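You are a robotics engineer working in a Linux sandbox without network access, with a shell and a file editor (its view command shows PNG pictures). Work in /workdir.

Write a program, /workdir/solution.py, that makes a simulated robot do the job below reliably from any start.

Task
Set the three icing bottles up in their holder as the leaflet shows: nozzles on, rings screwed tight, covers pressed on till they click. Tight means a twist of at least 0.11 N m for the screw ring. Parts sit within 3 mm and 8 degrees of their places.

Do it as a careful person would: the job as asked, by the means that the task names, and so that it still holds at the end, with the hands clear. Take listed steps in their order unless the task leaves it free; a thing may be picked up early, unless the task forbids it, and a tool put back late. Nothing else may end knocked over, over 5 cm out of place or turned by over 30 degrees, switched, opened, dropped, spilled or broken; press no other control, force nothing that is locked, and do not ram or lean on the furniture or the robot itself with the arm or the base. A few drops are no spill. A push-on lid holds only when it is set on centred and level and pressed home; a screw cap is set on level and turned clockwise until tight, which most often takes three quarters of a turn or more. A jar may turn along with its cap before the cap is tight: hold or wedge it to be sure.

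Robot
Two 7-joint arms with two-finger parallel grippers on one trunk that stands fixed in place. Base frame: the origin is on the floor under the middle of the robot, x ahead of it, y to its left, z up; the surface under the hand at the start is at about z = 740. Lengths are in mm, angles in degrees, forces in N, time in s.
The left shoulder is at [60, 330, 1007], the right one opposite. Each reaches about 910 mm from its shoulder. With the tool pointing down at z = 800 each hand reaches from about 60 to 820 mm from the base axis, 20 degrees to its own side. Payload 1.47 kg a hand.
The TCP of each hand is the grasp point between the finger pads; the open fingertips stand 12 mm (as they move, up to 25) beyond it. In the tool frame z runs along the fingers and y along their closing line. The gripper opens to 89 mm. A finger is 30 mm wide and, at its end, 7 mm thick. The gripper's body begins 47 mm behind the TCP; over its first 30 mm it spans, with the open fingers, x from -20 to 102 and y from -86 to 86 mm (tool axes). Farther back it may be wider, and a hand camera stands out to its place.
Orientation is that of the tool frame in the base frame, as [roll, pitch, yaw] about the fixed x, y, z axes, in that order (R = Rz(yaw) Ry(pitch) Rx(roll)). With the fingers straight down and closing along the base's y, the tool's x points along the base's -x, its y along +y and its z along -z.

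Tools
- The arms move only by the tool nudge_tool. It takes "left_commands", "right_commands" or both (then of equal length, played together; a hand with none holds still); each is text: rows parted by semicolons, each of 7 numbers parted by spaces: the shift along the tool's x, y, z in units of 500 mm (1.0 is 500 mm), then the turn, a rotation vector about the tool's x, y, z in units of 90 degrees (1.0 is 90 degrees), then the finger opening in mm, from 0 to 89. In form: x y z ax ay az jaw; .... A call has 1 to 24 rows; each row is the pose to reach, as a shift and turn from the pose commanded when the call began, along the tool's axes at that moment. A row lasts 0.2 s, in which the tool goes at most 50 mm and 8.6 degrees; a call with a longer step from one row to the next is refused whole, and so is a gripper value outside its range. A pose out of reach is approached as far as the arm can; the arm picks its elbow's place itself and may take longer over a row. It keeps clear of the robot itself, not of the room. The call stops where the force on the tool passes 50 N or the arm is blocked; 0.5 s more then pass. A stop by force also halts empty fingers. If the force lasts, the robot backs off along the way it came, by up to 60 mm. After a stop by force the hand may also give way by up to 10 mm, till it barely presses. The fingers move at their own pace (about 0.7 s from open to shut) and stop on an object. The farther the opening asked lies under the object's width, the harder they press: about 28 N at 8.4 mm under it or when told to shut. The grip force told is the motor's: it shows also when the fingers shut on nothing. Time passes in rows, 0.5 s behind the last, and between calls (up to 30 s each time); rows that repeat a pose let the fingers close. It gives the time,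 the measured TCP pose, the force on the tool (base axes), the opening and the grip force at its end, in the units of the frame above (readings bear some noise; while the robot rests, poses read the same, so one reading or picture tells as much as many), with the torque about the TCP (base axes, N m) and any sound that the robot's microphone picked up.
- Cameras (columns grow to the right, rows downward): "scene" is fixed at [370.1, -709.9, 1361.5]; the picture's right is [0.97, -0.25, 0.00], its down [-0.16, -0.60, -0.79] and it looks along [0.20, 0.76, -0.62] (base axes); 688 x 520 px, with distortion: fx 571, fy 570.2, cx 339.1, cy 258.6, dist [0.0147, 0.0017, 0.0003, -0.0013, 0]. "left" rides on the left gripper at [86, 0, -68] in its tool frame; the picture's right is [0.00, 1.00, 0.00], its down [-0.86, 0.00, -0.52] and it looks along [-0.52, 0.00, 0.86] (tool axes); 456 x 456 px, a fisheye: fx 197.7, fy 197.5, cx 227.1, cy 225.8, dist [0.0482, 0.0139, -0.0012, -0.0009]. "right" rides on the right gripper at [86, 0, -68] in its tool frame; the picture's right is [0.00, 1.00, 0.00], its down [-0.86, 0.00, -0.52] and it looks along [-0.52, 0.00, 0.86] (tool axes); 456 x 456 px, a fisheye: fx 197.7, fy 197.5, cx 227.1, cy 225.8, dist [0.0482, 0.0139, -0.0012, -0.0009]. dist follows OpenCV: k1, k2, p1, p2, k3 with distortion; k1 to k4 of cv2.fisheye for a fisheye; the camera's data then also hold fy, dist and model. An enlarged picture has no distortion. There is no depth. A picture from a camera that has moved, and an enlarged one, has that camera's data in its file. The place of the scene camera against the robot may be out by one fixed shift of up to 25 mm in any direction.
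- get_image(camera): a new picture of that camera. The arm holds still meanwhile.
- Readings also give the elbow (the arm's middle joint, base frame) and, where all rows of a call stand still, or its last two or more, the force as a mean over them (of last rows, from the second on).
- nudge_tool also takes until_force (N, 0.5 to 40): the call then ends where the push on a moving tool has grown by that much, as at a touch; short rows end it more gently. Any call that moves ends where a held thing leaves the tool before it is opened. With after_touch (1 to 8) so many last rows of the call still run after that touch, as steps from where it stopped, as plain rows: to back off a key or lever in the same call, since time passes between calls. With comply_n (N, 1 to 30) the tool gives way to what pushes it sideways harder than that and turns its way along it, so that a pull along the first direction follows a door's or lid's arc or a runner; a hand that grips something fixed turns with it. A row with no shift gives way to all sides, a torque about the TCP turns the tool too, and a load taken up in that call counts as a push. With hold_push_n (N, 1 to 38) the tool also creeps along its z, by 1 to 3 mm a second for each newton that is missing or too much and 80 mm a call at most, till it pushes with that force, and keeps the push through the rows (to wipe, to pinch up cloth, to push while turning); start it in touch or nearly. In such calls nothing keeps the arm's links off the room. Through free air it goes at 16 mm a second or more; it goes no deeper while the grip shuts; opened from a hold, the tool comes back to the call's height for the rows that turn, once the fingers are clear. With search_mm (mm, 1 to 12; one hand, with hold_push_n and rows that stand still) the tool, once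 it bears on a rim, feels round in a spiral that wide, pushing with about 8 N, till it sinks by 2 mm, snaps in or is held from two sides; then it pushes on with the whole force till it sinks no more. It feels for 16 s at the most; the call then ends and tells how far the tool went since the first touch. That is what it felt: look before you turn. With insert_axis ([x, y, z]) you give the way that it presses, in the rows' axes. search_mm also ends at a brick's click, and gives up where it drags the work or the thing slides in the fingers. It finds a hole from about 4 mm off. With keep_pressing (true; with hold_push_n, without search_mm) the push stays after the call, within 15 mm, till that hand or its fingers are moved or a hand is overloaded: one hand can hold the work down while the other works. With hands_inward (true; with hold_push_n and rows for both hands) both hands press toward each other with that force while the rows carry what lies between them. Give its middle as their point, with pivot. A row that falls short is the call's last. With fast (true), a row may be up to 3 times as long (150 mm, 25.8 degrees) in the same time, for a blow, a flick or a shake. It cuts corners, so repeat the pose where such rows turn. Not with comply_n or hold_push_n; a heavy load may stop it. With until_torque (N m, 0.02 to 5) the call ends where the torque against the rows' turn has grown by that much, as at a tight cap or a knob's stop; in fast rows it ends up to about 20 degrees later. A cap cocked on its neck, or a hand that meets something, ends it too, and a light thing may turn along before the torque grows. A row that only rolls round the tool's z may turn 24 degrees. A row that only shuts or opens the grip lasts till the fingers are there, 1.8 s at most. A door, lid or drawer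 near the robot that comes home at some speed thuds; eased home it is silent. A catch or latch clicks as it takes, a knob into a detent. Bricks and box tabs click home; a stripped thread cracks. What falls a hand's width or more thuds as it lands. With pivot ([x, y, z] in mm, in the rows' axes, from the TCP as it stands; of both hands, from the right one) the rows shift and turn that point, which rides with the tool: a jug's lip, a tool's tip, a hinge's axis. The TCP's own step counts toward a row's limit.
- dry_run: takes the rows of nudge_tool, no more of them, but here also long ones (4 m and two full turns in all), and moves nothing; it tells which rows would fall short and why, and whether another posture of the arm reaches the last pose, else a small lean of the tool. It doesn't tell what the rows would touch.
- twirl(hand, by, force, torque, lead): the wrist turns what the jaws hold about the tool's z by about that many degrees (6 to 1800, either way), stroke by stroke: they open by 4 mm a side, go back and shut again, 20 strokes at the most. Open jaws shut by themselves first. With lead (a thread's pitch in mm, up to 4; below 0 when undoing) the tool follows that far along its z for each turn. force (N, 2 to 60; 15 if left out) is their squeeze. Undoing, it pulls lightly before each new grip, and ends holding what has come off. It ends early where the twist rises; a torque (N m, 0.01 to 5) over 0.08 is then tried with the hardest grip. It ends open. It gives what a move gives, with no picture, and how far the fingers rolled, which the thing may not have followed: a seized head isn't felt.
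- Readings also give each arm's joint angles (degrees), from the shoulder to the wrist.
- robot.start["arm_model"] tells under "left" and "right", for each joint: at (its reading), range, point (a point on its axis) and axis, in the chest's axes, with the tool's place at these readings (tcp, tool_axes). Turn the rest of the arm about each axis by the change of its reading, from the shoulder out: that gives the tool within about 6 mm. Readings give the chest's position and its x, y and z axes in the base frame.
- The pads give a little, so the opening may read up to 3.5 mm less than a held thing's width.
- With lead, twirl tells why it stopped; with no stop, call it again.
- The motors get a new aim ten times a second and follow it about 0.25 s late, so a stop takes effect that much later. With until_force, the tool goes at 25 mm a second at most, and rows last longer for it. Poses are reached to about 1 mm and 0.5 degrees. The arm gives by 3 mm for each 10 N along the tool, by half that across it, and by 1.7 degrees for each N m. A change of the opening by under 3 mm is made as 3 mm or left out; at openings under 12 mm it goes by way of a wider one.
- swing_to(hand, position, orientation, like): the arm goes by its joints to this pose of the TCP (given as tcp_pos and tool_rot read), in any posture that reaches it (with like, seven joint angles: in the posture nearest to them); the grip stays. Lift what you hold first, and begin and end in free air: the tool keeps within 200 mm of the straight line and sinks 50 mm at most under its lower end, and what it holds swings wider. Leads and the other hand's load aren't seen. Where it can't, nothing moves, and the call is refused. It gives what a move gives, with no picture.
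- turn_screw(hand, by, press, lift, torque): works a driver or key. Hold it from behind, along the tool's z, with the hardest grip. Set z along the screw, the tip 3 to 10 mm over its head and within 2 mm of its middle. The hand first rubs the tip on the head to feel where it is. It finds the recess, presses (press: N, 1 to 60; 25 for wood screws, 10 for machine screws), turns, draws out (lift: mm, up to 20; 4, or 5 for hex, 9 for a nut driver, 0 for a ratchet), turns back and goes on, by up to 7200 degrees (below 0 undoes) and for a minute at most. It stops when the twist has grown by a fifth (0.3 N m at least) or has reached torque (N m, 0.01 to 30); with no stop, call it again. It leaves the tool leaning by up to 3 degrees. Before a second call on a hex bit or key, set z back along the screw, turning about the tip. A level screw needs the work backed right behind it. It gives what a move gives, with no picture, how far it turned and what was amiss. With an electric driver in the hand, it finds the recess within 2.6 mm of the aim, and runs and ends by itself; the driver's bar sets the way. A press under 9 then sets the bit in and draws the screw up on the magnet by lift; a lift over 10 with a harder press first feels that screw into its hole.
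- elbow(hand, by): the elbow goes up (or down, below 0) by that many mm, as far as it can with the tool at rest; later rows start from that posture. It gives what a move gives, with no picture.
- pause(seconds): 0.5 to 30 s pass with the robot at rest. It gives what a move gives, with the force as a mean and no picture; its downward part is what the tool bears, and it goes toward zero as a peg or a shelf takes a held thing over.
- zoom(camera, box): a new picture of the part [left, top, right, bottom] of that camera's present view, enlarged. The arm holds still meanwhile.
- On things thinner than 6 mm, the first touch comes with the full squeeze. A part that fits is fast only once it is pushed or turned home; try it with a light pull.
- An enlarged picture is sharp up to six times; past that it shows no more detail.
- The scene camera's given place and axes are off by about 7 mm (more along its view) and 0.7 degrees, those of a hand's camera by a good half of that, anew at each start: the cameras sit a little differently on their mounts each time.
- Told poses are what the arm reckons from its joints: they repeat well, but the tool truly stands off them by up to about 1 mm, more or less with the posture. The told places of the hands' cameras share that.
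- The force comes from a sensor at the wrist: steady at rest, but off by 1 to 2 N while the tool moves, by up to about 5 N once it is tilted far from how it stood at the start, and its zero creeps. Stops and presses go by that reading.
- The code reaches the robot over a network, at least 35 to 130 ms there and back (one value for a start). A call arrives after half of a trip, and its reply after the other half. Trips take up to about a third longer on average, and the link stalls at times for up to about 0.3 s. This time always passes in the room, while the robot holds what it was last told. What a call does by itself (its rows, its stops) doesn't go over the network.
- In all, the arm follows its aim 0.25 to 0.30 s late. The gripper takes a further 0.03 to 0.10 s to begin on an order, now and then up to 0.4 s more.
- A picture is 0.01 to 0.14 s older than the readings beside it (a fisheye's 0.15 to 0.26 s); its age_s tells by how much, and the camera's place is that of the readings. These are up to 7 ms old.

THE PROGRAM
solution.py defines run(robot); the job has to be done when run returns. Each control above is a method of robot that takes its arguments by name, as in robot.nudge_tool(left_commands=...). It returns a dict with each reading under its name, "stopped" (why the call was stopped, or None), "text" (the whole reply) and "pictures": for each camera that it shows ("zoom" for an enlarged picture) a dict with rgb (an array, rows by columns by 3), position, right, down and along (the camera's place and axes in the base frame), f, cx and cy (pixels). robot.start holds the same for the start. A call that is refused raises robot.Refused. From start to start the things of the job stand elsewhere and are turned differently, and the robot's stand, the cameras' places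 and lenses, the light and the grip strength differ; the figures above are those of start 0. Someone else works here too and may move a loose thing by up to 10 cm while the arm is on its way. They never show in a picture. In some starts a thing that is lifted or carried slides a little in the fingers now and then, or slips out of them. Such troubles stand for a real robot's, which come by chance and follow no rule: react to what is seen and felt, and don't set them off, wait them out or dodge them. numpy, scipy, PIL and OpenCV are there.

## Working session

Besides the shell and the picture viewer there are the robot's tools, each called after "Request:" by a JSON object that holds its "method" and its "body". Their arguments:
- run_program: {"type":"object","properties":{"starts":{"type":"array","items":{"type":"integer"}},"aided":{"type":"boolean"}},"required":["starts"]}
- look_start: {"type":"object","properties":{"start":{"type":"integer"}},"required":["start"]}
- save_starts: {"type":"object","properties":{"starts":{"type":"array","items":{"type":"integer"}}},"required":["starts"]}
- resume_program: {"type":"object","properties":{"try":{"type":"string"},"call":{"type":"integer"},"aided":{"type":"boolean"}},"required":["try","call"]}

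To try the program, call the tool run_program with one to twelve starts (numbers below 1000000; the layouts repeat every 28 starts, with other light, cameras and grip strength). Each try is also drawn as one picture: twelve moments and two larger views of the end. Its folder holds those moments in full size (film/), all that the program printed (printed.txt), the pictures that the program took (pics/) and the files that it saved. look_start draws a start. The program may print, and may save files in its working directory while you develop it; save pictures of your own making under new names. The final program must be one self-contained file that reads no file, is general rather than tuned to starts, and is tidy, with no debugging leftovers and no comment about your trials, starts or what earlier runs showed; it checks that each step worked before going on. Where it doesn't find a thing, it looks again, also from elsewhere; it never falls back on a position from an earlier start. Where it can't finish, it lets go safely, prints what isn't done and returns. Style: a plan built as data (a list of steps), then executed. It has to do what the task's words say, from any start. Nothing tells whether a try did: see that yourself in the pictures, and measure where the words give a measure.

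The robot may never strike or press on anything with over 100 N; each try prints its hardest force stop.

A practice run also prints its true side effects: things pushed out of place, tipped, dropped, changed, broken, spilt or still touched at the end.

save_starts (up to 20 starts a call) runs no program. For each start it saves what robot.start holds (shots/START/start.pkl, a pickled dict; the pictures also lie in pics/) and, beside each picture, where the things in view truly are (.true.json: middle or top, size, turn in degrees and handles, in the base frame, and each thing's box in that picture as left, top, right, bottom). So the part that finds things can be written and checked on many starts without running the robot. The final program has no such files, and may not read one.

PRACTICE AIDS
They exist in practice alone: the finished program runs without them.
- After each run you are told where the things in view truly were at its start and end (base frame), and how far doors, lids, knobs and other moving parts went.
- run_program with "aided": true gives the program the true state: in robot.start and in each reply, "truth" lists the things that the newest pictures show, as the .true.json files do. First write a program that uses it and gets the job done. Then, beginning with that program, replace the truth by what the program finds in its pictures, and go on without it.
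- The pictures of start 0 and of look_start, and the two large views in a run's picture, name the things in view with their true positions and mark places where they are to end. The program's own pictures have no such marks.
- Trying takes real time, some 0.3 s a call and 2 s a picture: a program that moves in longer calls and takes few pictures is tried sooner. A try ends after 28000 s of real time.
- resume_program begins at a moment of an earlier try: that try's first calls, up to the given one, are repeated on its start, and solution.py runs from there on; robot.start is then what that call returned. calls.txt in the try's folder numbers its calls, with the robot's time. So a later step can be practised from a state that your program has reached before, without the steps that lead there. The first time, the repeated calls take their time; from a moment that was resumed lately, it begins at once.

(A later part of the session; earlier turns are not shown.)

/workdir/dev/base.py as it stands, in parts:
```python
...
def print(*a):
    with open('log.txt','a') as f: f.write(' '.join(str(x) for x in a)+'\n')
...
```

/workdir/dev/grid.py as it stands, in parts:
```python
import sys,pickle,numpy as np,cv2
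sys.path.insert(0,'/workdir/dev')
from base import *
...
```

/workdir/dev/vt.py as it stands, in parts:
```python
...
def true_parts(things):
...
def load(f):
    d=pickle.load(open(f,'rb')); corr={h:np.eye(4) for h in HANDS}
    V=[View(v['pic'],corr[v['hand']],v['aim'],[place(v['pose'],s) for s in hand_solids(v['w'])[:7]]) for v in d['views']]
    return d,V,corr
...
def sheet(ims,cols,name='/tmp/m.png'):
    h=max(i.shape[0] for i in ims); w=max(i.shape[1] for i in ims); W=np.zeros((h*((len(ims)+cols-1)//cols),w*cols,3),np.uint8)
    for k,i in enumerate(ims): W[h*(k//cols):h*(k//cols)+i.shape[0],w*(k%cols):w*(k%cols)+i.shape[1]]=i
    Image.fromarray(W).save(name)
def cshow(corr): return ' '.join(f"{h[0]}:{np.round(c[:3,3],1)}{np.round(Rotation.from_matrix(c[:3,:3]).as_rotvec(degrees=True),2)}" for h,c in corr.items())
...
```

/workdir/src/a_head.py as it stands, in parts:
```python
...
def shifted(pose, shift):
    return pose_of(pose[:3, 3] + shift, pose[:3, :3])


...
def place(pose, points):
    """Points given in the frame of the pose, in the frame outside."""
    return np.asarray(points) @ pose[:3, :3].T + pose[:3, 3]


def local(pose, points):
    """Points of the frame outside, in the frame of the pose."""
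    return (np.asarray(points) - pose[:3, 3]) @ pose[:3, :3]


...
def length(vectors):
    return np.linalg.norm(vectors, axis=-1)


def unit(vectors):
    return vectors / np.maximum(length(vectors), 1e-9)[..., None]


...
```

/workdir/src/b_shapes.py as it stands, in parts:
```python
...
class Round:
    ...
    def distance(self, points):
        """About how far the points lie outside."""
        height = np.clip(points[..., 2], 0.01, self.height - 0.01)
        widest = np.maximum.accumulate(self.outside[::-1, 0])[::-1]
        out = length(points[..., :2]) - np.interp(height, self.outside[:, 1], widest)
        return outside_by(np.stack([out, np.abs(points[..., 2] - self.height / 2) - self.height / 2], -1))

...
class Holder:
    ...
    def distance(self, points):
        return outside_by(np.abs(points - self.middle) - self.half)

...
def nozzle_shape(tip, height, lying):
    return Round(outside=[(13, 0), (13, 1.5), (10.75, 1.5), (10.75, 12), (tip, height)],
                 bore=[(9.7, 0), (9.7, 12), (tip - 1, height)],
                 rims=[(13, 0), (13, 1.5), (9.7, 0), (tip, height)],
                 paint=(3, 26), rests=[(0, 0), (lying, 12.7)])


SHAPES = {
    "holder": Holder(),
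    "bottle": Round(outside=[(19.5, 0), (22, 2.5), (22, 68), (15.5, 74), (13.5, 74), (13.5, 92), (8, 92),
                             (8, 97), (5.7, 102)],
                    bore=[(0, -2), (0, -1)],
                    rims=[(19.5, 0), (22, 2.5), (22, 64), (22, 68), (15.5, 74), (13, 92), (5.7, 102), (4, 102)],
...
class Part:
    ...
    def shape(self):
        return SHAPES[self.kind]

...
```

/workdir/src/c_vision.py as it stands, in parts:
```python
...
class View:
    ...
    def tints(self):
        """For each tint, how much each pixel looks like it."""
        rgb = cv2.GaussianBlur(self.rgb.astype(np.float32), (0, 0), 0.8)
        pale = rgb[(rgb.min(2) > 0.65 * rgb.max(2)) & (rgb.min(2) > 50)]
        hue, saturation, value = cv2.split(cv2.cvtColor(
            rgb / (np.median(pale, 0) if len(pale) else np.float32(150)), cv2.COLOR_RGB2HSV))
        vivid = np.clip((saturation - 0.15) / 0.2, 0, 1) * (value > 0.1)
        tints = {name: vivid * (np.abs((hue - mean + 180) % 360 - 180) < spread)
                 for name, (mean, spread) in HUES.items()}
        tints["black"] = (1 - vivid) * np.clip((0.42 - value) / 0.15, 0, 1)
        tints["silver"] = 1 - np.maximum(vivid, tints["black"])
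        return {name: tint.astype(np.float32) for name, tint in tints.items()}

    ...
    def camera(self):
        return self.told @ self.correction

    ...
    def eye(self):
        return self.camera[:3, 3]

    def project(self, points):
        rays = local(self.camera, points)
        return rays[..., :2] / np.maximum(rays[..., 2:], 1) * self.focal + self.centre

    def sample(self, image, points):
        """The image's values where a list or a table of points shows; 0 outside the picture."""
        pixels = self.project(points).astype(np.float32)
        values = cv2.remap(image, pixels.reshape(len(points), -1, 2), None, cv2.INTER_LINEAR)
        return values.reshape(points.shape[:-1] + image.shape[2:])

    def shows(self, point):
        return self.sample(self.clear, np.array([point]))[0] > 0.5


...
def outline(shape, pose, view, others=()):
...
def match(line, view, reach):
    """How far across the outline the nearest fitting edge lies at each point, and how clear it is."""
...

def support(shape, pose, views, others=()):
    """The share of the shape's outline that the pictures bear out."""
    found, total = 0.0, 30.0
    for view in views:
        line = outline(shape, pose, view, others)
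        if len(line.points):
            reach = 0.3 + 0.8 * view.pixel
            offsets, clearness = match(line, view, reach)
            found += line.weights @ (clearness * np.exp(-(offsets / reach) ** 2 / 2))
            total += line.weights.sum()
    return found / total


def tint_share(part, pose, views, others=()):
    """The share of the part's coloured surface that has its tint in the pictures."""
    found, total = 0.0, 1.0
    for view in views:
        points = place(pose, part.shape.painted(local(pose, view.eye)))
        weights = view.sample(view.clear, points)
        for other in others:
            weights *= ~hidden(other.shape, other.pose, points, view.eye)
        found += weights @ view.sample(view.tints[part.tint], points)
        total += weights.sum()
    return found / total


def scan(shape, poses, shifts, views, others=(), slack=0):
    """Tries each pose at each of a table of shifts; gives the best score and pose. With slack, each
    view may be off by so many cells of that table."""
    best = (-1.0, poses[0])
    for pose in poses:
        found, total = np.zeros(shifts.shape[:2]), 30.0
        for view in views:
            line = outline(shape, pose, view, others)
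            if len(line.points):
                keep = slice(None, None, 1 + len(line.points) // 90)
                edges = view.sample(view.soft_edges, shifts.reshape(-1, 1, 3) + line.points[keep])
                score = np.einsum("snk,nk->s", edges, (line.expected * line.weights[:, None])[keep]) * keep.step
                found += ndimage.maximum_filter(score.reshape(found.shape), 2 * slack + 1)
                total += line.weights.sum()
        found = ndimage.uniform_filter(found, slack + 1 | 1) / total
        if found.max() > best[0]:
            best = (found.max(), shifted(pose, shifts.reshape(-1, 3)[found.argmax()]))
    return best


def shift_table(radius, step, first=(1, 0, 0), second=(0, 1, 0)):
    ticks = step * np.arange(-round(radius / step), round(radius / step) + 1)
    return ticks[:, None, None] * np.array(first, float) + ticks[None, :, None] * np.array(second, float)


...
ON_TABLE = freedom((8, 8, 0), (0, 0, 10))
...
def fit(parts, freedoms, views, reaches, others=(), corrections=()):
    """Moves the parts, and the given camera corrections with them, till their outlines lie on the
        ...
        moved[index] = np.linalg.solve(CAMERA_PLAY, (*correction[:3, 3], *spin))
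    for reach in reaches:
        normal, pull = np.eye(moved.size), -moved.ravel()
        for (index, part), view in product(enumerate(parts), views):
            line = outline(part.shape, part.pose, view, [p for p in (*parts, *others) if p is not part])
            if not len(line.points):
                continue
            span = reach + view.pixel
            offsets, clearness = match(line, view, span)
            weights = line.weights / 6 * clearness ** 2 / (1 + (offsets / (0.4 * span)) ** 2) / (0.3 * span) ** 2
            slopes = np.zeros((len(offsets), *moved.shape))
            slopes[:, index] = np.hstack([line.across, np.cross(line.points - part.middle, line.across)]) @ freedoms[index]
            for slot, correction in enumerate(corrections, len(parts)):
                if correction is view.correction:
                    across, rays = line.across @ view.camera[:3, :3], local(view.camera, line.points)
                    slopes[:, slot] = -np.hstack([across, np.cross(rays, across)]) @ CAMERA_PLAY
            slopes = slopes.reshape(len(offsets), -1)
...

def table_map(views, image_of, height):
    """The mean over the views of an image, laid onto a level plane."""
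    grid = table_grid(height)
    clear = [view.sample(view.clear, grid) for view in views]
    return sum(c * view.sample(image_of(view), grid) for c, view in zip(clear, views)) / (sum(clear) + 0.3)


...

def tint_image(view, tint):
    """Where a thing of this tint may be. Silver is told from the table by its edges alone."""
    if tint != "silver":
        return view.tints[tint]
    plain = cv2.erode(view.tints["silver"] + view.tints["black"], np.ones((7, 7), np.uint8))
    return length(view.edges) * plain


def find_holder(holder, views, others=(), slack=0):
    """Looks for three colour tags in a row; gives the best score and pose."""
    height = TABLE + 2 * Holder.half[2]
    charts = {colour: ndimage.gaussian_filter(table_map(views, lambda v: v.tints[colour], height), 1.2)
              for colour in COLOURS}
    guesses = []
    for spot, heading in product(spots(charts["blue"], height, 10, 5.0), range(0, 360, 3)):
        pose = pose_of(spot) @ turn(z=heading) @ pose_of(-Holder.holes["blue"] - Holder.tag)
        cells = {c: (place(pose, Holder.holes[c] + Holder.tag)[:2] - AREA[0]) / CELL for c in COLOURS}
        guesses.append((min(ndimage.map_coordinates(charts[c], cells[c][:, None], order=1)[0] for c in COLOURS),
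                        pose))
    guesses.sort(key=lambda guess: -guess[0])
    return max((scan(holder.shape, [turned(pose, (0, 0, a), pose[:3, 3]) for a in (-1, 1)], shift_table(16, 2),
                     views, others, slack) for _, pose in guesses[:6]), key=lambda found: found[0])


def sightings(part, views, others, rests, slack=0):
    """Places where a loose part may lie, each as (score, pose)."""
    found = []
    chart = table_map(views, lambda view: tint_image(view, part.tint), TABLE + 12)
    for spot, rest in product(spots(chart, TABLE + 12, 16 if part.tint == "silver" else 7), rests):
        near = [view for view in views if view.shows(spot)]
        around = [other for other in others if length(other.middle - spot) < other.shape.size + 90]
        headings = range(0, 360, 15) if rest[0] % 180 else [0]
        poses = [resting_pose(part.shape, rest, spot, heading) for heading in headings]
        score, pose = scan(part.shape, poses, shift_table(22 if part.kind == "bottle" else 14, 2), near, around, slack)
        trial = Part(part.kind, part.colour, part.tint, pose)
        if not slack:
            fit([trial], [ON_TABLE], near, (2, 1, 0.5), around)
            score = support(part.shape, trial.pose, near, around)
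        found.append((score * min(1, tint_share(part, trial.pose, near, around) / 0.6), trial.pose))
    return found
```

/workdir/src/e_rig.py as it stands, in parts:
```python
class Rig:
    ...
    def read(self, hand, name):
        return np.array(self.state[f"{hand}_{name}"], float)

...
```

View /tmp/m.png

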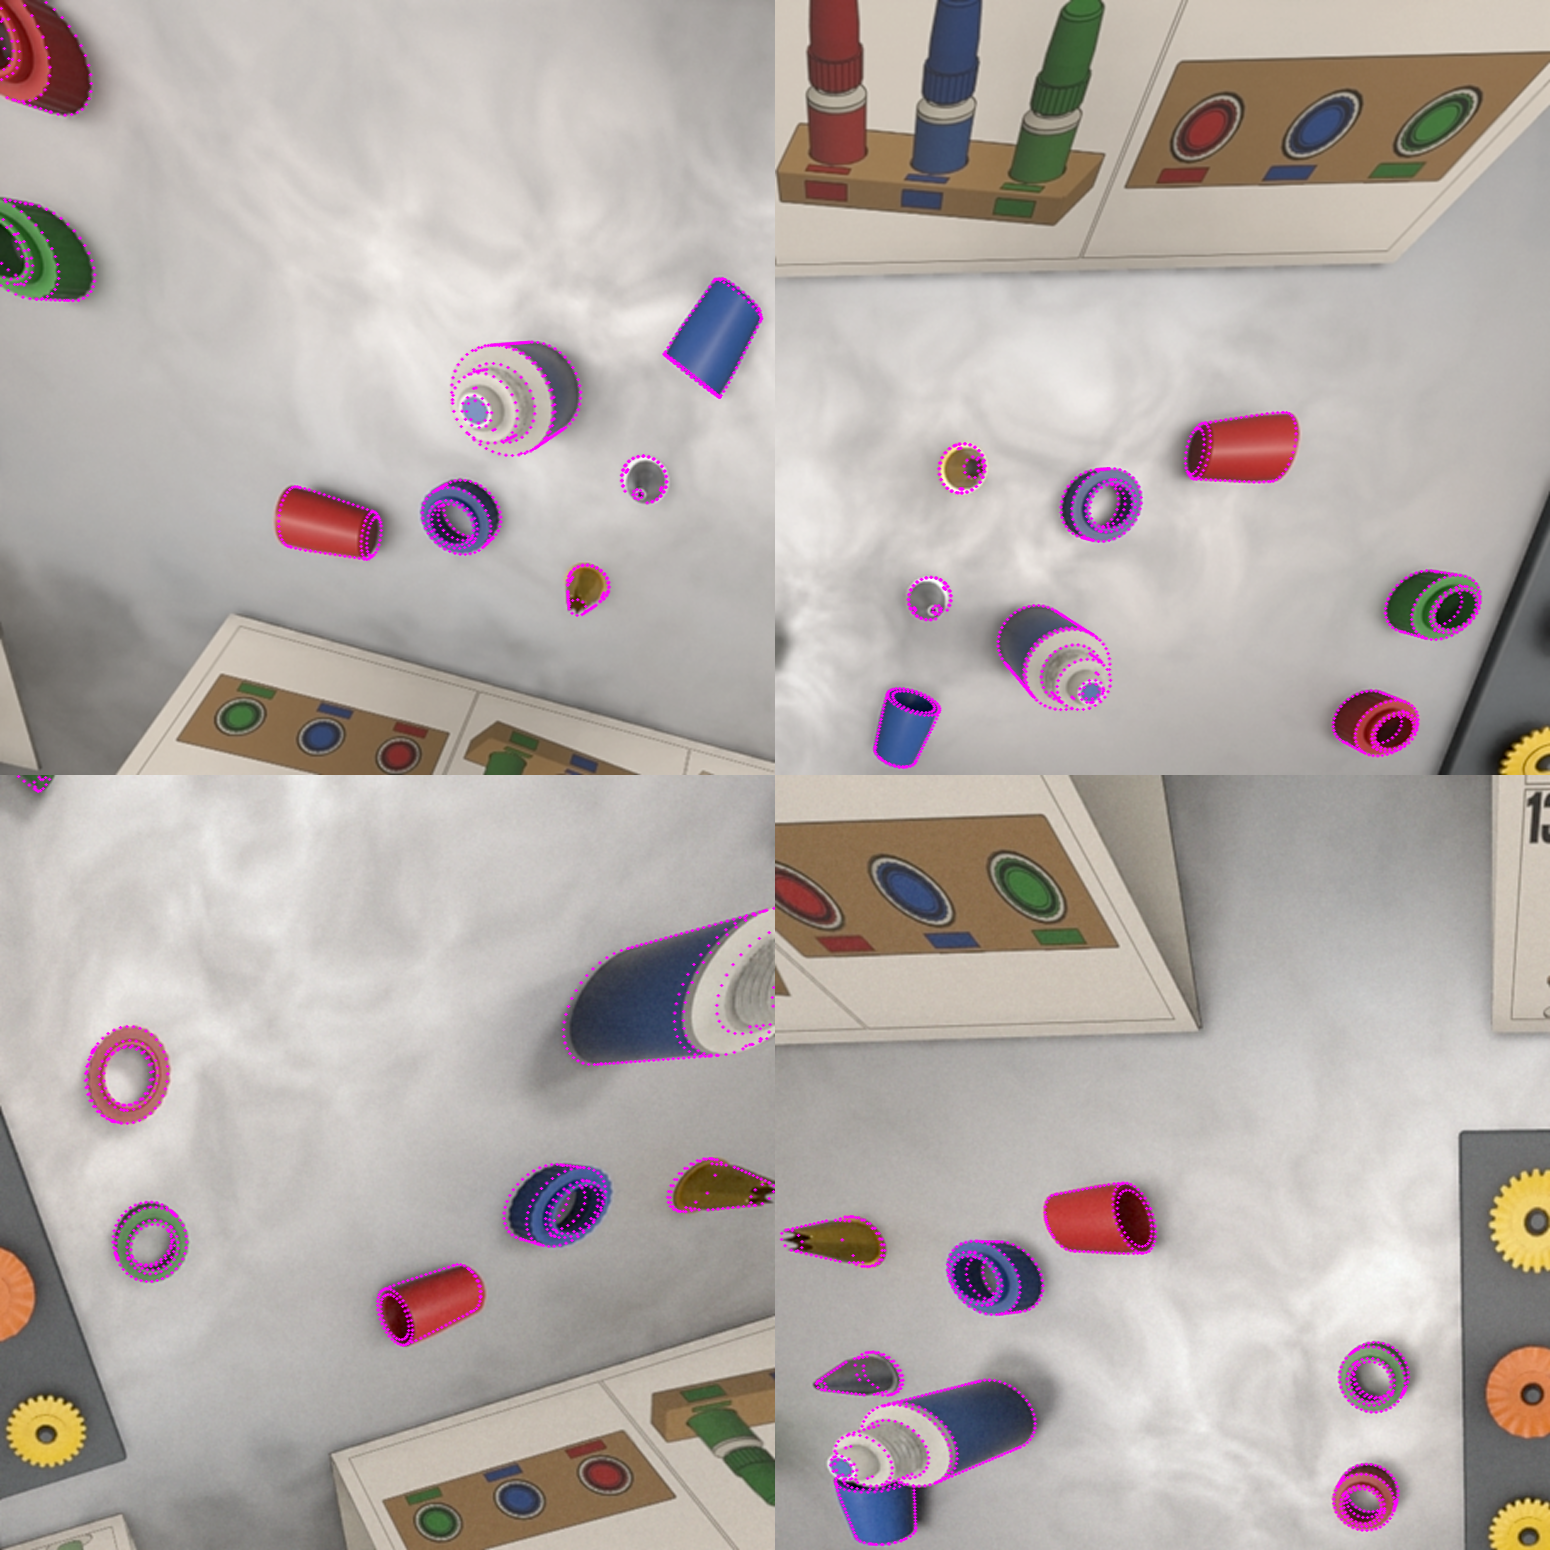

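```bash
cd /workdir; python - <<'E'
import re
f='src/c_vision.py'; s=open(f).read()
a=s.index('def scan('); b=s.index('def shift_table')
s=s[:a]+'''def scan(shape, poses, shifts, views, others=(), slack=0):
    """Tries each pose at each of a table of shifts; gives the best score and pose. With slack, each
    view may be off by so many cells of that table."""
    best = (-1.0, poses[0])
    for pose in poses:
        found, total = np.zeros(shifts.shape[:2]), 30.0
        for view in views:
            line = outline(shape, pose, view, others)
            if len(line.points):
                found += ndimage.maximum_filter(agreement(line, view, shifts), 2 * slack + 1)
                total += line.weights.sum()
        found = ndimage.uniform_filter(found, slack | 1) / total
        if found.max() > best[0]:
            best = (found.max(), shifted(pose, shifts.reshape(-1, 3)[found.argmax()]))
    return best


'''+s[b:]
s=s.replace('''def support(shape''','''def agreement(line, view, shifts):
    """For each of a table of shifts, how much of the shifted outline lies on edges."""
    keep = slice(None, None, 1 + len(line.points) // 90)
    edges = view.sample(view.soft_edges, shifts.reshape(-1, 1, 3) + line.points[keep])
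    score = np.einsum("snk,nk->s", edges, (line.expected * line.weights[:, None])[keep])
    return keep.step * score.reshape(shifts.shape[:2])


def match_whole(line, view, reach):
    """Like match, but the outline is shifted as one piece."""
    ray = unit(line.points.mean(0) - view.eye)
    sideways = unit(np.cross(ray, view.camera[:3, 1]))
    shifts = shift_table(reach, 1, sideways, np.cross(ray, sideways))
    score = agreement(line, view, shifts) / (line.weights.sum() + 30)
    return line.across @ shifts.reshape(-1, 3)[score.argmax()], np.full(len(line.points), max(0, score.max()))


def support(shape''',1)
s=s.replace("offsets, clearness = match(line, view, span)","offsets, clearness = (match_whole if reach > 3 else match)(line, view, span)")
s+='''

def find_all(parts, views, fixed, rests_of, least, slack=0):
    """Gives the loose parts their likeliest poses, no two in one place; returns those found."""
    found = []
    for group in ([p for p in parts if p.kind == "bottle"], [p for p in parts if p.kind != "bottle"]):
        others = fixed + found
        offers = [(score, pose, part) for part in group
                  for score, pose in sightings(part, views, others, rests_of(part), slack)]
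        for score, pose, part in sorted(offers, key=lambda offer: -offer[0]):
            middle = place(pose, part.shape.middle)
            if score > least and part not in found and all(
                    other.shape.distance(local(other.pose, middle)) > 5 for other in fixed + found):
                part.pose = pose
                found.append(part)
    return found
'''
open(f,'w').write(s)
E
cat > /tmp/t2.py <<'E'
sys_path=__import__('sys').path.insert(0,'/workdir/dev')
from vt import *
for f in sorted(glob.glob('runs/014*/survey.pkl')):
    t=time.time(); d,V,corr=load(f); T=true_parts(d['start']['truth']); P=true_parts(d['start']['truth'])
    for p in P: p.pose=None
    H=P[0]; sc,H.pose=find_holder(H,V,slack=3); t1=time.time()
    F=find_all([p for p in P if p.kind in('bottle','ring')],V,[H],lambda p:p.shape.rests[:1],.15,3)
    e=[round(length(p.middle-T[P.index(p)].middle),1) for p in [H]+F]
    fit([H]+F,[ON_TABLE]*7,V,(14,10,5,2,1),corrections=list(corr.values())); t2=time.time()
    F=find_all(P[1:],V,[H],lambda p:p.shape.rests[:1],.1); t3=time.time()
    fit([H]+F,[ON_TABLE]*13,V,(2,1,.5),corrections=list(corr.values()))
    E=np.array([(p.middle-q.middle)[:2] for p,q in zip(P,T) if p.pose is not None])
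    print(f[5:17],round(sc,2),e,len(F),cshow(corr),'mean',E.mean(0).round(2),'sd',E.std(0).round(2),'max',abs(E).max().round(1),f'{t1-t:.1f} {t2-t1:.1f} {t3-t2:.1f}s')
    o=[]
    for p,q in zip(P[1:],T[1:]):
        L=sightings(p,V,[x for x in [H]+F if x is not p and x.kind in('holder','bottle') and p.kind!='bottle' or x is H],p.shape.rests)
        good=lambda po: length(place(po,p.shape.middle)-q.middle)<4 and po[:3,2]@q.pose[:3,2]>.95
        free=lambda po: all(x.shape.distance(local(x.pose,place(po,p.shape.middle)))>5 for x in T if x is not q)
        o.append(f"{p.kind[:3]}:{max([s for s,po in L if good(po)],default=0):.2f}/{max([s for s,po in L if not good(po) and free(po)],default=0):.2f}/{max([s for s,po in L if not free(po)],default=0):.2f}")
    print('    ',' '.join(o),f'{time.time()-t3:.0f}s')
E
python /tmp/t2.py
```

```text
014_start33/ 0.46 [np.float64(2.6), np.float64(1.4), np.float64(2.2), np.float64(2.2), np.float64(1.4), np.float64(1.4), np.float64(1.4)] 12 l:[-2.4 -0.1  4.9][-0.58 -0.37 -0.28] r:[ 1.7 -0.7 -1.8][ 0.49 -0.04  0.35] mean [0.95 0.74] sd [0.7 0.9] max 2.0 1.9 1.6 7.3s
     bot:0.53/0.13/0.13 rou:0.33/0.27/0.25 bot:0.62/0.17/0.11 sta:0.46/0.18/0.27 bot:0.45/0.15/0.14 gra:0.60/0.21/0.00 rin:0.51/0.35/0.31 cov:0.57/0.17/0.26 rin:0.53/0.35/0.22 cov:0.51/0.24/0.29 rin:0.51/0.37/0.27 cov:0.65/0.20/0.29 28s
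014_start35/ 0.45 [np.float64(3.9), np.float64(3.2), np.float64(3.2), np.float64(3.2), np.float64(2.0), np.float64(4.5), np.float64(1.0)] 12 l:[-0.1  2.7  3.2][0.12 0.21 0.15] r:[ 8.1 -2.3  6.6][ 0.03  0.37 -0.22] mean [ 0.21 -0.61] sd [0.81 0.4 ] max 1.7 2.1 1.9 8.1s
     bot:0.58/0.12/0.12 rou:0.39/0.24/0.00 bot:0.52/0.18/0.12 sta:0.37/0.22/0.22 bot:0.40/0.12/0.10 gra:0.46/0.24/0.00 rin:0.46/0.32/0.24 cov:0.45/0.16/0.29 rin:0.50/0.32/0.33 cov:0.60/0.17/0.28 rin:0.39/0.30/0.25 cov:0.46/0.16/0.25 32s
014_start37/ 0.45 [np.float64(5.9), np.float64(2.2), np.float64(2.2), np.float64(4.1), np.float64(2.2), np.float64(2.8), np.float64(2.8)] 12 l:[2.  2.7 1.3][ 0.23 -0.41  0.13] r:[ 4.7  6.1 -0. ][-0.18 -0.01 -0.12] mean [ 0.61 -1.49] sd [0.59 0.54] max 2.3 1.8 1.9 7.6s
     bot:0.57/0.11/0.12 rou:0.26/0.30/0.07 bot:0.56/0.16/0.12 sta:0.40/0.25/0.31 bot:0.57/0.15/0.11 gra:0.63/0.19/0.00 rin:0.47/0.39/0.45 cov:0.48/0.14/0.28 rin:0.48/0.31/0.33 cov:0.57/0.22/0.28 rin:0.49/0.37/0.23 cov:0.52/0.15/0.27 30s
014_start40/ 0.41 [np.float64(4.9), np.float64(5.1), np.float64(3.2), np.float64(3.6), np.float64(6.4), np.float64(6.3), np.float64(1.0)] 12 l:[ 3.3  3.3 -4.4][ 0.36  0.55 -0.44] r:[1.7 3.6 3.7][ 0.12 -0.06  0.4 ] mean [27.18  0.44] sd [97.17  2.8 ] max 363.8 1.9 1.7 8.8s
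     bot:0.59/0.12/0.08 rou:0.00/0.29/0.05 bot:0.55/0.16/0.11 sta:0.40/0.23/0.00 bot:0.46/0.12/0.10 gra:0.60/0.26/0.00 rin:0.51/0.34/0.37 cov:0.61/0.13/0.28 rin:0.49/0.36/0.26 cov:0.61/0.22/0.22 rin:0.54/0.31/0.32 cov:0.50/0.19/0.24 32s
014_start43/ 0.44 [np.float64(1.5), np.float64(3.0), np.float64(3.2), np.float64(1.0), np.float64(1.0), np.float64(2.2), np.float64(3.6)] 12 l:[ 1.4  0.5 -0.6][ 0.25  0.17 -0.16] r:[-0.1  0.3 -4.8][-0.01 -0.04  0.34] mean [ 1.74 -0.7 ] sd [0.25 0.47] max 2.2 1.7 1.9 8.9s
     bot:0.56/0.13/0.11 rou:0.36/0.33/0.18 bot:0.59/0.15/0.11 sta:0.40/0.18/0.46 bot:0.54/0.12/0.12 gra:0.68/0.28/0.00 rin:0.53/0.35/0.30 cov:0.51/0.15/0.28 rin:0.50/0.29/0.39 cov:0.53/0.20/0.23 rin:0.54/0.36/0.30 cov:0.53/0.16/0.33 34s
014_start47/ 0.45 [np.float64(2.6), np.float64(4.0), np.float64(1.0), np.float64(4.5), np.float64(3.6), np.float64(1.4), np.float64(2.2)] 12 l:[-2.5 -2.3 -4.2][-0.5   0.02  0.04] r:[ 3.7 -0.1 -0.3][-0.21  0.1   0.25] mean [ 14.66 -29.71] sd [ 47.99 103.09] max 386.8 2.0 1.7 7.7s
     bot:0.58/0.14/0.08 rou:0.00/0.25/0.21 bot:0.55/0.14/0.12 sta:0.35/0.20/0.00 bot:0.54/0.15/0.09 gra:0.63/0.25/0.00 rin:0.52/0.32/0.34 cov:0.44/0.17/0.23 rin:0.46/0.33/0.24 cov:0.61/0.16/0.25 rin:0.51/0.29/0.27 cov:0.52/0.15/0.26 29s
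014_start49/ 0.45 [np.float64(2.4), np.float64(1.0), np.float64(5.1), np.float64(1.4), np.float64(4.1), np.float64(5.0), np.float64(3.6)] 12 l:[-0.9  2.3 -0.4][ 0.36 -0.41 -0.14] r:[ 0.4 -2.1 -0.7][-0.18  0.11  0.18] mean [-0.44  0.31] sd [0.45 0.6 ] max 1.3 1.9 1.8 8.5s
     bot:0.55/0.15/0.09 rou:0.36/0.26/0.18 bot:0.60/0.22/0.06 sta:0.40/0.22/0.22 bot:0.56/0.10/0.13 gra:0.56/0.22/0.00 rin:0.50/0.31/0.25 cov:0.53/0.18/0.29 rin:0.52/0.32/0.26 cov:0.52/0.24/0.19 rin:0.54/0.38/0.22 cov:0.53/0.19/0.25 31s
014_start54/ 0.48 [np.float64(0.6), np.float64(2.0), np.float64(2.0), np.float64(259.9), np.float64(1.4), np.float64(3.0), np.float64(3.2)] 12 l:[-2.3 -1.   3.7][ 0.1  -0.24 -0.23] r:[ 0.1 -3.9  3.4][0.12 0.15 0.27] mean [ 0.25 -0.08] sd [0.49 0.55] max 1.2 1.5 1.6 9.2s
     bot:0.54/0.12/0.08 rou:0.52/0.30/0.27 bot:0.35/0.23/0.08 sta:0.38/0.23/0.41 bot:0.40/0.15/0.09 gra:0.66/0.21/0.00 rin:0.54/0.40/0.29 cov:0.52/0.19/0.30 rin:0.56/0.32/0.27 cov:0.57/0.20/0.20 rin:0.50/0.32/0.34 cov:0.59/0.19/0.30 33s
```

```bash
cd /workdir; cat > /tmp/t3.py <<'E'
sys_path=__import__('sys').path.insert(0,'/workdir/dev')
from vt import *
ims=[]; cal={}
for f in sorted(glob.glob('runs/014*/survey.pkl')):
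    d,V,corr=load(f); P=true_parts(d['start']['truth'])
    fit(P,[ON_TABLE]*13,V,(14,10,5,2,1,.7,.5),corrections=list(corr.values())); cal[f]=(corr,[p.pose for p in P])
    p=P[2]; k=0
    for v in V:
        if v.shows(p.middle) and k<4:
            u=v.project(p.middle).astype(int); r=40
            a=np.pad(v.rgb,((r,r),(r,r),(0,0)))[u[1]:u[1]+2*r,u[0]:u[0]+2*r]; e=np.pad((255*length(v.edges)).astype(np.uint8),r)[u[1]:u[1]+2*r,u[0]:u[0]+2*r]
            ims.append(cv2.resize(np.hstack([a,np.dstack([e]*3)]),None,fx=2.4,fy=2.4,interpolation=cv2.INTER_CUBIC)); k+=1
    ims+=[ims[0]*0]*(4-k)
pickle.dump(cal,open('/tmp/cal.pkl','wb'))
sheet(ims,4)
E
python /tmp/t3.py
```

```text
(no output)
```

View /tmp/m.png

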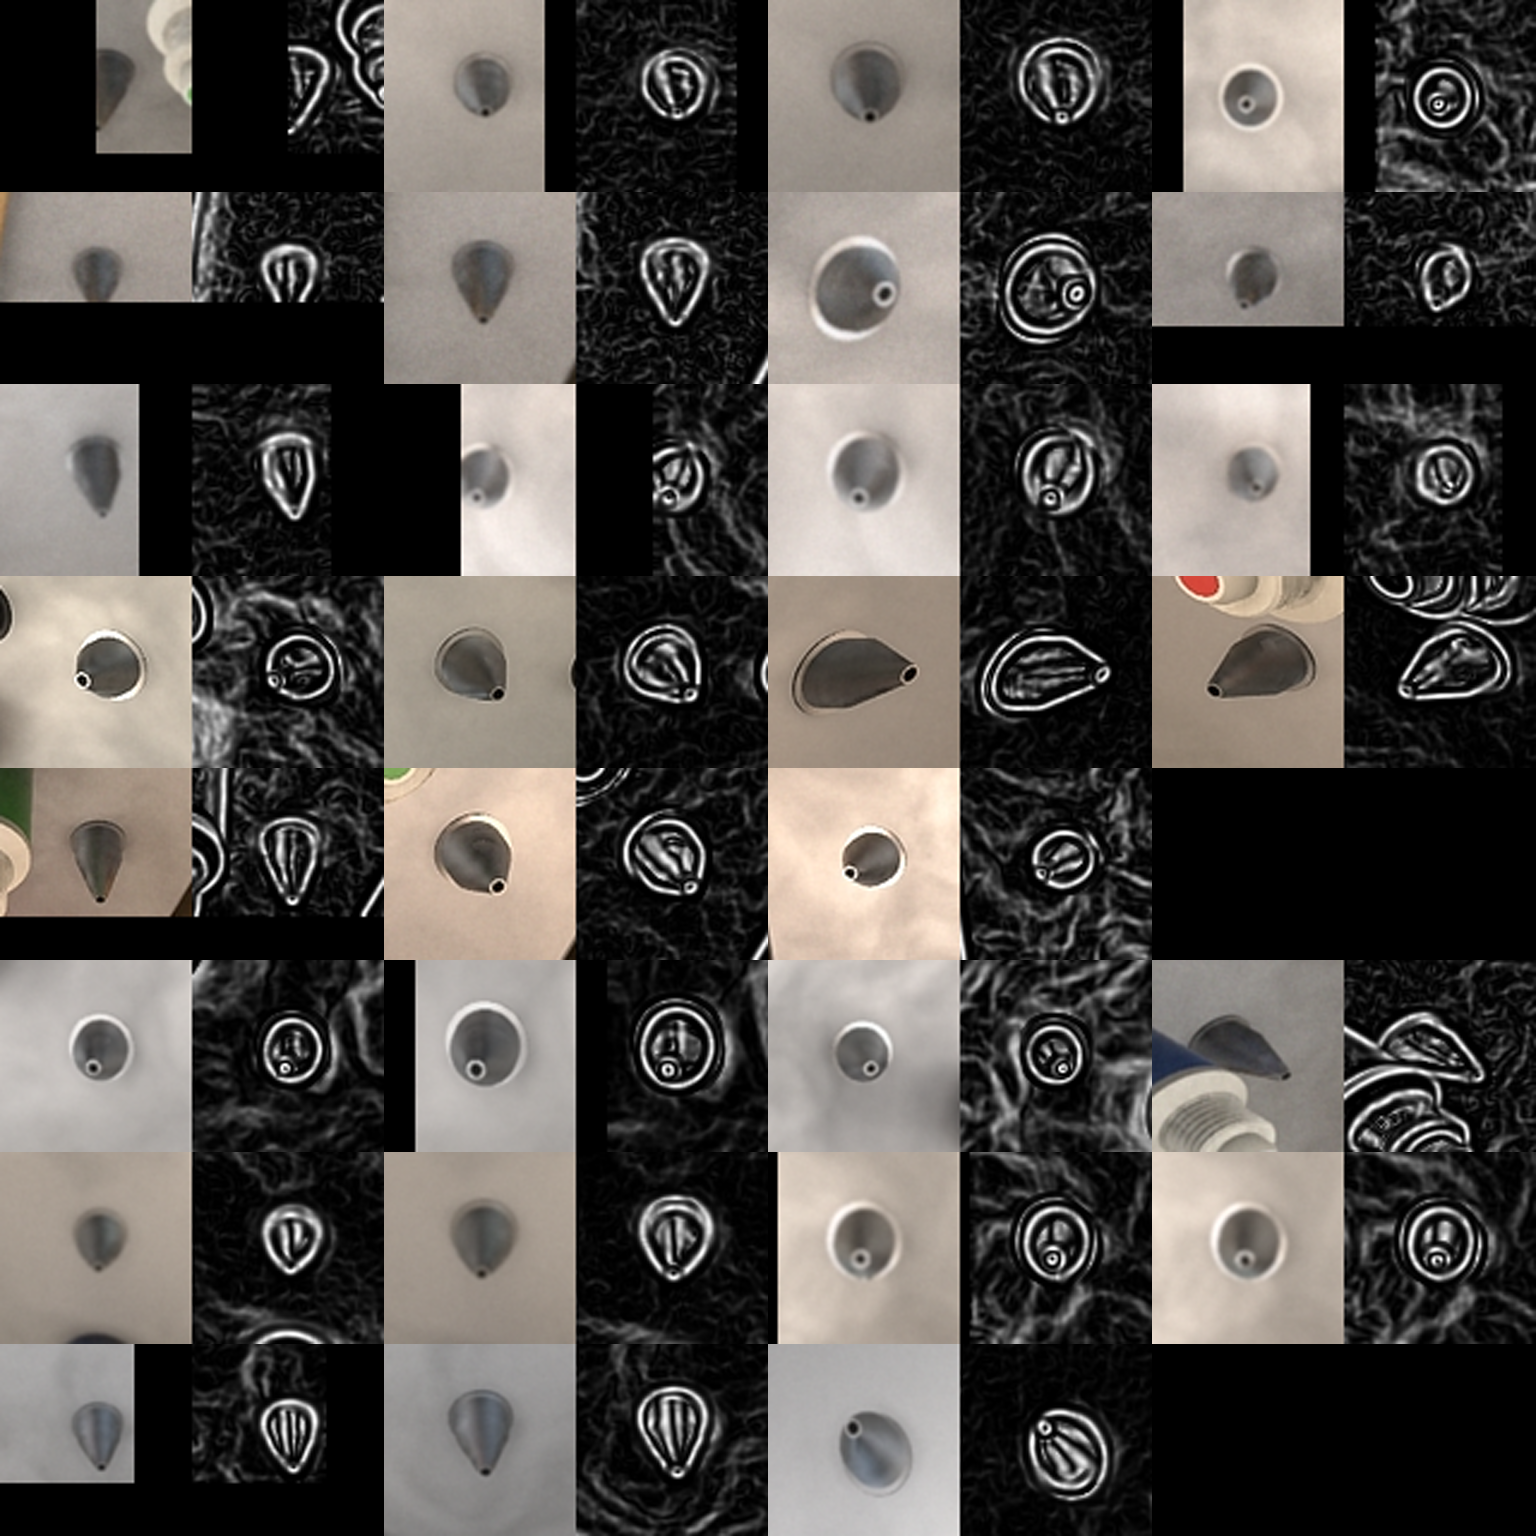

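```bash
cd /workdir; python - <<'E'
f='src/c_vision.py'; s=open(f).read()
s=s.replace('''        tints["black"] = (1 - vivid) * np.clip((0.42 - value) / 0.15, 0, 1)
        tints["silver"] = 1 - np.maximum(vivid, tints["black"])
''','''        grey = self.rgb.max(2)
        shade = 1 - grey / (cv2.medianBlur(grey, min(2 * int(30 / self.pixel) + 1, 151)) + 1.0)
        tints["black"] = (1 - vivid) * np.clip((0.42 - value) / 0.15, 0, 1)
        tints["silver"] = (1 - vivid) * np.clip((value - 0.2) / 0.15, 0, 1) * np.clip((shade - 0.04) / 0.1, 0, 1)
''')
a=s.index('def tint_image'); b=s.index('def find_holder'); s=s[:a]+s[b:]
s=s.replace("lambda view: tint_image(view, part.tint)","lambda view: view.tints[part.tint]").replace('16 if part.tint == "silver" else 7','10 if part.tint == "silver" else 7')
s=s.replace("def table_map(views, image_of, height):\n    \"\"\"The mean over the views of an image, laid onto a level plane.","def table_map(views, tint, height):\n    \"\"\"The mean over the views of a tint, laid onto a level plane.").replace("view.sample(image_of(view), grid)","view.sample(view.tints[tint], grid)").replace("lambda v: v.tints[colour]","colour").replace("lambda view: view.tints[part.tint]","part.tint")
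s=s.replace("near, around) / 0.6)","near, around) / 0.5)")
open(f,'w').write(s)
f='src/b_shapes.py'; s=open(f).read()
s=s.replace("rims=[(13, 0), (13, 1.5), (9.7, 0), (tip, height)]","rims=[(13, 0.5), (10.75, 1.6), (9.7, 0), (tip, height)]")
open(f,'w').write(s)
E
cat > dev/rimstat.py <<'E'
from vt import *
def stats(data,kinds,reach=1.0):
    # data: list of (parts, views); prints per rim / wall section the mean clearness and a (dr,dh) correction
    for kind in kinds:
        acc={}
        for P,V in data:
            for p in P:
                if p.kind!=kind: continue
                for v in V:
                    L=outline(p.shape,p.pose,v,[o for o in P if o is not p])
                    if not len(L.points): continue
                    off,c=match(L,v,reach+v.pixel*.5); q=local(p.pose,L.points); a=L.across@p.pose[:3,:3]
                    r=length(q[:,:2]); rad=(a[:,:2]*unit(q[:,:2])).sum(1)
                    if kind=='holder':
                        for qq,o,cc,w,aa in zip(q,off,c,L.weights,a):
                            hx=(qq[0]+42.5)%85-42.5
                            if abs(np.hypot(hx,qq[1])-23.3)<1: key,d='hole',aa[:2]@unit(np.array([hx,qq[1]]))
                            elif abs(qq[0])>127: key,d=f'end{qq[2]:.0f}',aa[0]*np.sign(qq[0])
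                            elif abs(qq[1])>42: key,d=f'side{qq[2]:.0f}',aa[1]*np.sign(qq[1])
                            elif abs(hx)>17.9: key,d='tagend',aa[0]*np.sign(hx)
                            else: key,d='tagin' if qq[1]>-33 else 'tagout',aa[1]
                            acc.setdefault(key,[]).append((o,cc,w,d,aa[2]))
                        continue
                    rims=set(map(tuple,np.round(np.c_[length(p.shape.rims[0][:,:2]),p.shape.rims[0][:,2]],2)))
                    for rr,h,o,cc,w,d,az in zip(r,q[:,2],off,c,L.weights,rad,a[:,2]):
                        k=(round(rr,2),round(h,2)); key=f'rim h{h:06.1f} r{rr:.2f}' if k in rims else f'wall h{h//8*8:03.0f}'
                        acc.setdefault(key,[]).append((o,cc,w,d,az))
        print(kind)
        for k in sorted(acc):
            A=np.array(acc[k]); w=A[:,1]**2*A[:,2]; J=A[:,3:5]; x=np.zeros(2)
            for it in range(4):
                ww=w/(1+((A[:,0]-J@x)/.4)**2); x=np.linalg.solve(J.T@(J*ww[:,None])+np.eye(2)*ww.sum()*.002+1e-9*np.eye(2),J.T@(ww*A[:,0]))
            print(f'   {k:22s} len={A[:,2].sum():6.0f} clear={np.average(A[:,1],weights=A[:,2]):.2f} dr={x[0]:+.2f} dh={x[1]:+.2f} sd={np.sqrt(np.average((A[:,0]-J@x)**2,weights=w+1e-9)):.2f}')
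if __name__=='__main__':
    data=[]
    for f in sorted(glob.glob('runs/014*/survey.pkl')):
        d,V,corr=load(f); P=true_parts(d['start']['truth'])
        fit(P,[ON_TABLE]*13,V,(14,10,5,2,1,.7,.5),corrections=list(corr.values())); data.append((P,V))
        print(np.round([support(p.shape,p.pose,V,[o for o in P if o is not p]) for p in P],2),np.round([tint_share(p,p.pose,V,[o for o in P if o is not p]) for p in P[1:]],2))
    stats(data,list(SHAPES))
E
python dev/rimstat.py
```

```text
[0.67 0.54 0.37 0.62 0.43 0.56 0.45 0.51 0.57 0.53 0.55 0.51 0.63] [0.66 0.99 0.72 0.99 0.49 0.74 0.98 1.   0.88 1.   0.66 0.99]
[0.68 0.58 0.4  0.52 0.37 0.49 0.36 0.46 0.46 0.5  0.57 0.37 0.46] [0.98 0.99 0.71 0.99 0.49 0.98 0.98 1.   0.97 0.99 0.9  1.  ]
[0.66 0.57 0.32 0.57 0.38 0.57 0.45 0.48 0.48 0.48 0.57 0.49 0.53] [0.99 0.99 0.89 0.99 0.66 0.87 0.98 0.99 0.87 1.   0.87 1.  ]
[0.73 0.6  0.43 0.57 0.4  0.53 0.47 0.53 0.61 0.5  0.61 0.55 0.51] [0.98 0.99 0.68 0.99 0.53 0.99 0.99 0.99 0.98 0.99 0.98 1.  ]
[0.69 0.57 0.38 0.59 0.38 0.56 0.49 0.53 0.51 0.5  0.53 0.53 0.54] [0.93 0.98 0.93 0.99 0.52 0.87 0.97 1.   0.93 0.99 0.96 1.  ]
[0.74 0.57 0.39 0.56 0.39 0.55 0.48 0.52 0.45 0.47 0.61 0.52 0.52] [0.96 0.95 0.78 0.97 0.55 0.99 0.95 1.   0.96 1.   0.86 0.99]
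[0.69 0.55 0.41 0.61 0.42 0.57 0.42 0.5  0.54 0.52 0.54 0.54 0.53] [0.68 0.99 0.59 0.99 0.84 0.99 0.99 1.   0.98 1.   0.86 1.  ]
[0.69 0.54 0.4  0.52 0.43 0.57 0.52 0.55 0.52 0.56 0.57 0.51 0.57] [0.93 0.96 0.4  0.99 0.42 0.95 0.96 1.   0.99 0.99 0.95 0.99]
holder
   end0                   len=  2554 clear=0.75 dr=-0.16 dh=+0.80 sd=0.59
   end30                  len=  5944 clear=0.80 dr=-0.07 dh=-0.87 sd=0.55
   hole                   len= 14977 clear=0.84 dr=-0.52 dh=-0.78 sd=0.42
   side0                  len= 10065 clear=0.80 dr=-0.15 dh=+1.08 sd=0.58
   side30                 len= 17758 clear=0.81 dr=-0.26 dh=-0.56 sd=0.41
   tagend                 len=  2284 clear=0.84 dr=-0.09 dh=+0.20 sd=0.39
   tagin                  len=  3785 clear=0.86 dr=-0.07 dh=+0.25 sd=0.33
   tagout                 len=  3855 clear=0.85 dr=+0.22 dh=+0.44 sd=0.39
bottle
   rim h0000.0 r19.50     len=   435 clear=0.80 dr=+0.67 dh=+0.73 sd=0.51
   rim h0002.5 r22.00     len=  7488 clear=0.77 dr=-0.18 dh=+0.22 sd=0.46
   rim h0064.0 r22.00     len=  6623 clear=0.70 dr=-0.39 dh=-0.05 sd=0.55
   rim h0068.0 r22.00     len=  9479 clear=0.65 dr=+0.20 dh=-0.04 sd=0.54
   rim h0074.0 r15.50     len=  5190 clear=0.67 dr=+0.30 dh=+0.47 sd=0.52
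   rim h0092.0 r13.00     len=  5593 clear=0.59 dr=+0.47 dh=-0.84 sd=0.59
   rim h0102.0 r4.00      len=  1668 clear=0.77 dr=+0.49 dh=+0.36 sd=0.39
   rim h0102.0 r5.70      len=  2389 clear=0.77 dr=-0.96 dh=+0.43 sd=0.74
   wall h000              len=   524 clear=0.79 dr=-0.20 dh=+0.00 sd=0.49
   wall h008              len=   733 clear=0.81 dr=-0.26 dh=+0.00 sd=0.48
   wall h016              len=   955 clear=0.82 dr=-0.31 dh=+0.00 sd=0.47
   wall h024              len=   722 clear=0.82 dr=-0.33 dh=+0.00 sd=0.46
   wall h032              len=   705 clear=0.81 dr=-0.36 dh=+0.00 sd=0.47
   wall h040              len=   690 clear=0.75 dr=-0.30 dh=+0.00 sd=0.47
   wall h048              len=   668 clear=0.56 dr=-0.12 dh=+0.00 sd=0.45
   wall h056              len=   647 clear=0.33 dr=-0.22 dh=+0.00 sd=0.67
   wall h064              len=   423 clear=0.51 dr=-0.05 dh=+0.27 sd=0.36
   wall h072              len=   419 clear=0.41 dr=+0.02 dh=+0.00 sd=1.08
   wall h080              len=   616 clear=0.39 dr=-0.17 dh=+0.00 sd=0.90
   wall h088              len=   786 clear=0.51 dr=+0.25 dh=+0.00 sd=0.65
   wall h096              len=   266 clear=0.52 dr=+0.03 dh=+0.02 sd=1.10
round
   rim h0000.0 r9.70      len=   207 clear=0.08 dr=-0.33 dh=+1.19 sd=0.97
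   rim h0000.5 r13.00     len=  2193 clear=0.52 dr=-0.15 dh=-0.66 sd=0.89
   rim h0001.6 r10.75     len=  1278 clear=0.56 dr=-0.10 dh=+0.17 sd=0.69
   rim h0036.0 r2.50      len=   480 clear=0.48 dr=-0.79 dh=+0.76 sd=0.79
   wall h000              len=   185 clear=0.64 dr=+0.06 dh=+0.00 sd=0.89
   wall h008              len=   229 clear=0.73 dr=+0.03 dh=+0.06 sd=0.63
   wall h016              len=   134 clear=0.79 dr=+0.11 dh=+0.04 sd=0.51
   wall h024              len=   128 clear=0.70 dr=+0.21 dh=+0.07 sd=0.45
   wall h032              len=    86 clear=0.49 dr=-0.06 dh=-0.02 sd=0.48
star
   rim h0000.0 r9.70      len=   318 clear=0.09 dr=+0.67 dh=-1.27 sd=1.04
   rim h0000.5 r13.00     len=  2186 clear=0.61 dr=-0.06 dh=-0.31 sd=0.75
   rim h0001.6 r10.75     len=  1386 clear=0.53 dr=-0.05 dh=+0.01 sd=0.75
   rim h0037.0 r5.00      len=  1028 clear=0.30 dr=-0.17 dh=-1.90 sd=0.87
   wall h000              len=   258 clear=0.63 dr=-0.08 dh=+0.00 sd=0.79
   wall h008              len=   363 clear=0.74 dr=-0.25 dh=-0.43 sd=0.61
   wall h016              len=   252 clear=0.80 dr=-0.32 dh=-0.07 sd=0.58
   wall h024              len=   250 clear=0.77 dr=-0.26 dh=-0.06 sd=0.62
   wall h032              len=   167 clear=0.61 dr=-0.41 dh=-0.09 sd=0.72
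grass
   rim h0000.0 r9.70      len=   206 clear=0.19 dr=+0.57 dh=-2.05 sd=0.87
   rim h0000.5 r13.00     len=  1722 clear=0.84 dr=-0.01 dh=+0.33 sd=0.50
   rim h0001.6 r10.75     len=  1070 clear=0.30 dr=+1.33 dh=-1.00 sd=0.87
   rim h0033.0 r6.70      len=  1064 clear=0.61 dr=-0.01 dh=-0.71 sd=0.48
   wall h000              len=   171 clear=0.56 dr=+0.25 dh=+0.00 sd=1.14
   wall h008              len=   238 clear=0.65 dr=+0.21 dh=-2.82 sd=0.79
   wall h016              len=   152 clear=0.74 dr=-0.25 dh=-0.05 sd=0.39
   wall h024              len=   200 clear=0.40 dr=-0.02 dh=-0.00 sd=0.50
ring
   rim h0000.0 r14.30     len=  2253 clear=0.58 dr=-0.30 dh=+1.54 sd=0.65
   rim h0000.0 r19.00     len=  7604 clear=0.80 dr=-0.04 dh=+0.70 sd=0.54
   rim h0016.0 r11.50     len=  4228 clear=0.45 dr=+0.36 dh=-0.36 sd=0.83
   rim h0019.0 r19.00     len= 13112 clear=0.73 dr=-0.03 dh=-0.27 sd=0.57
   rim h0025.0 r11.50     len=  7902 clear=0.73 dr=+0.04 dh=-0.15 sd=0.79
   rim h0025.0 r13.50     len=  9233 clear=0.56 dr=-0.91 dh=-1.07 sd=1.02
   wall h000              len=   801 clear=0.80 dr=+0.09 dh=+0.00 sd=0.58
   wall h008              len=  1026 clear=0.71 dr=+0.20 dh=+0.00 sd=0.56
   wall h016              len=   852 clear=0.40 dr=+0.10 dh=+0.00 sd=0.88
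cover
   rim h-000.0 r13.70     len=  1815 clear=0.66 dr=+1.09 dh=-0.02 sd=0.78
   rim h-000.0 r17.00     len=  3386 clear=0.70 dr=-0.68 dh=-0.13 sd=0.61
   rim h0000.0 r13.70     len=  2024 clear=0.66 dr=+1.23 dh=+0.02 sd=0.78
   rim h0000.0 r17.00     len=  3238 clear=0.71 dr=-0.72 dh=-0.14 sd=0.64
   rim h0040.0 r14.00     len=  4288 clear=0.64 dr=-0.17 dh=+0.61 sd=0.80
   rim h0042.0 r11.50     len=  3739 clear=0.67 dr=+0.44 dh=-0.29 sd=0.70
   wall h000              len=  1480 clear=0.72 dr=-0.44 dh=-0.00 sd=0.60
   wall h008              len=  2236 clear=0.76 dr=-0.02 dh=-0.00 sd=0.65
   wall h016              len=  1713 clear=0.78 dr=+0.11 dh=+0.01 sd=0.63
   wall h024              len=  1715 clear=0.77 dr=+0.05 dh=+0.00 sd=0.64
   wall h032              len=  1680 clear=0.74 dr=-0.01 dh=-0.00 sd=0.61
   wall h040              len=   550 clear=0.79 dr=-0.10 dh=-0.12 sd=0.56
```

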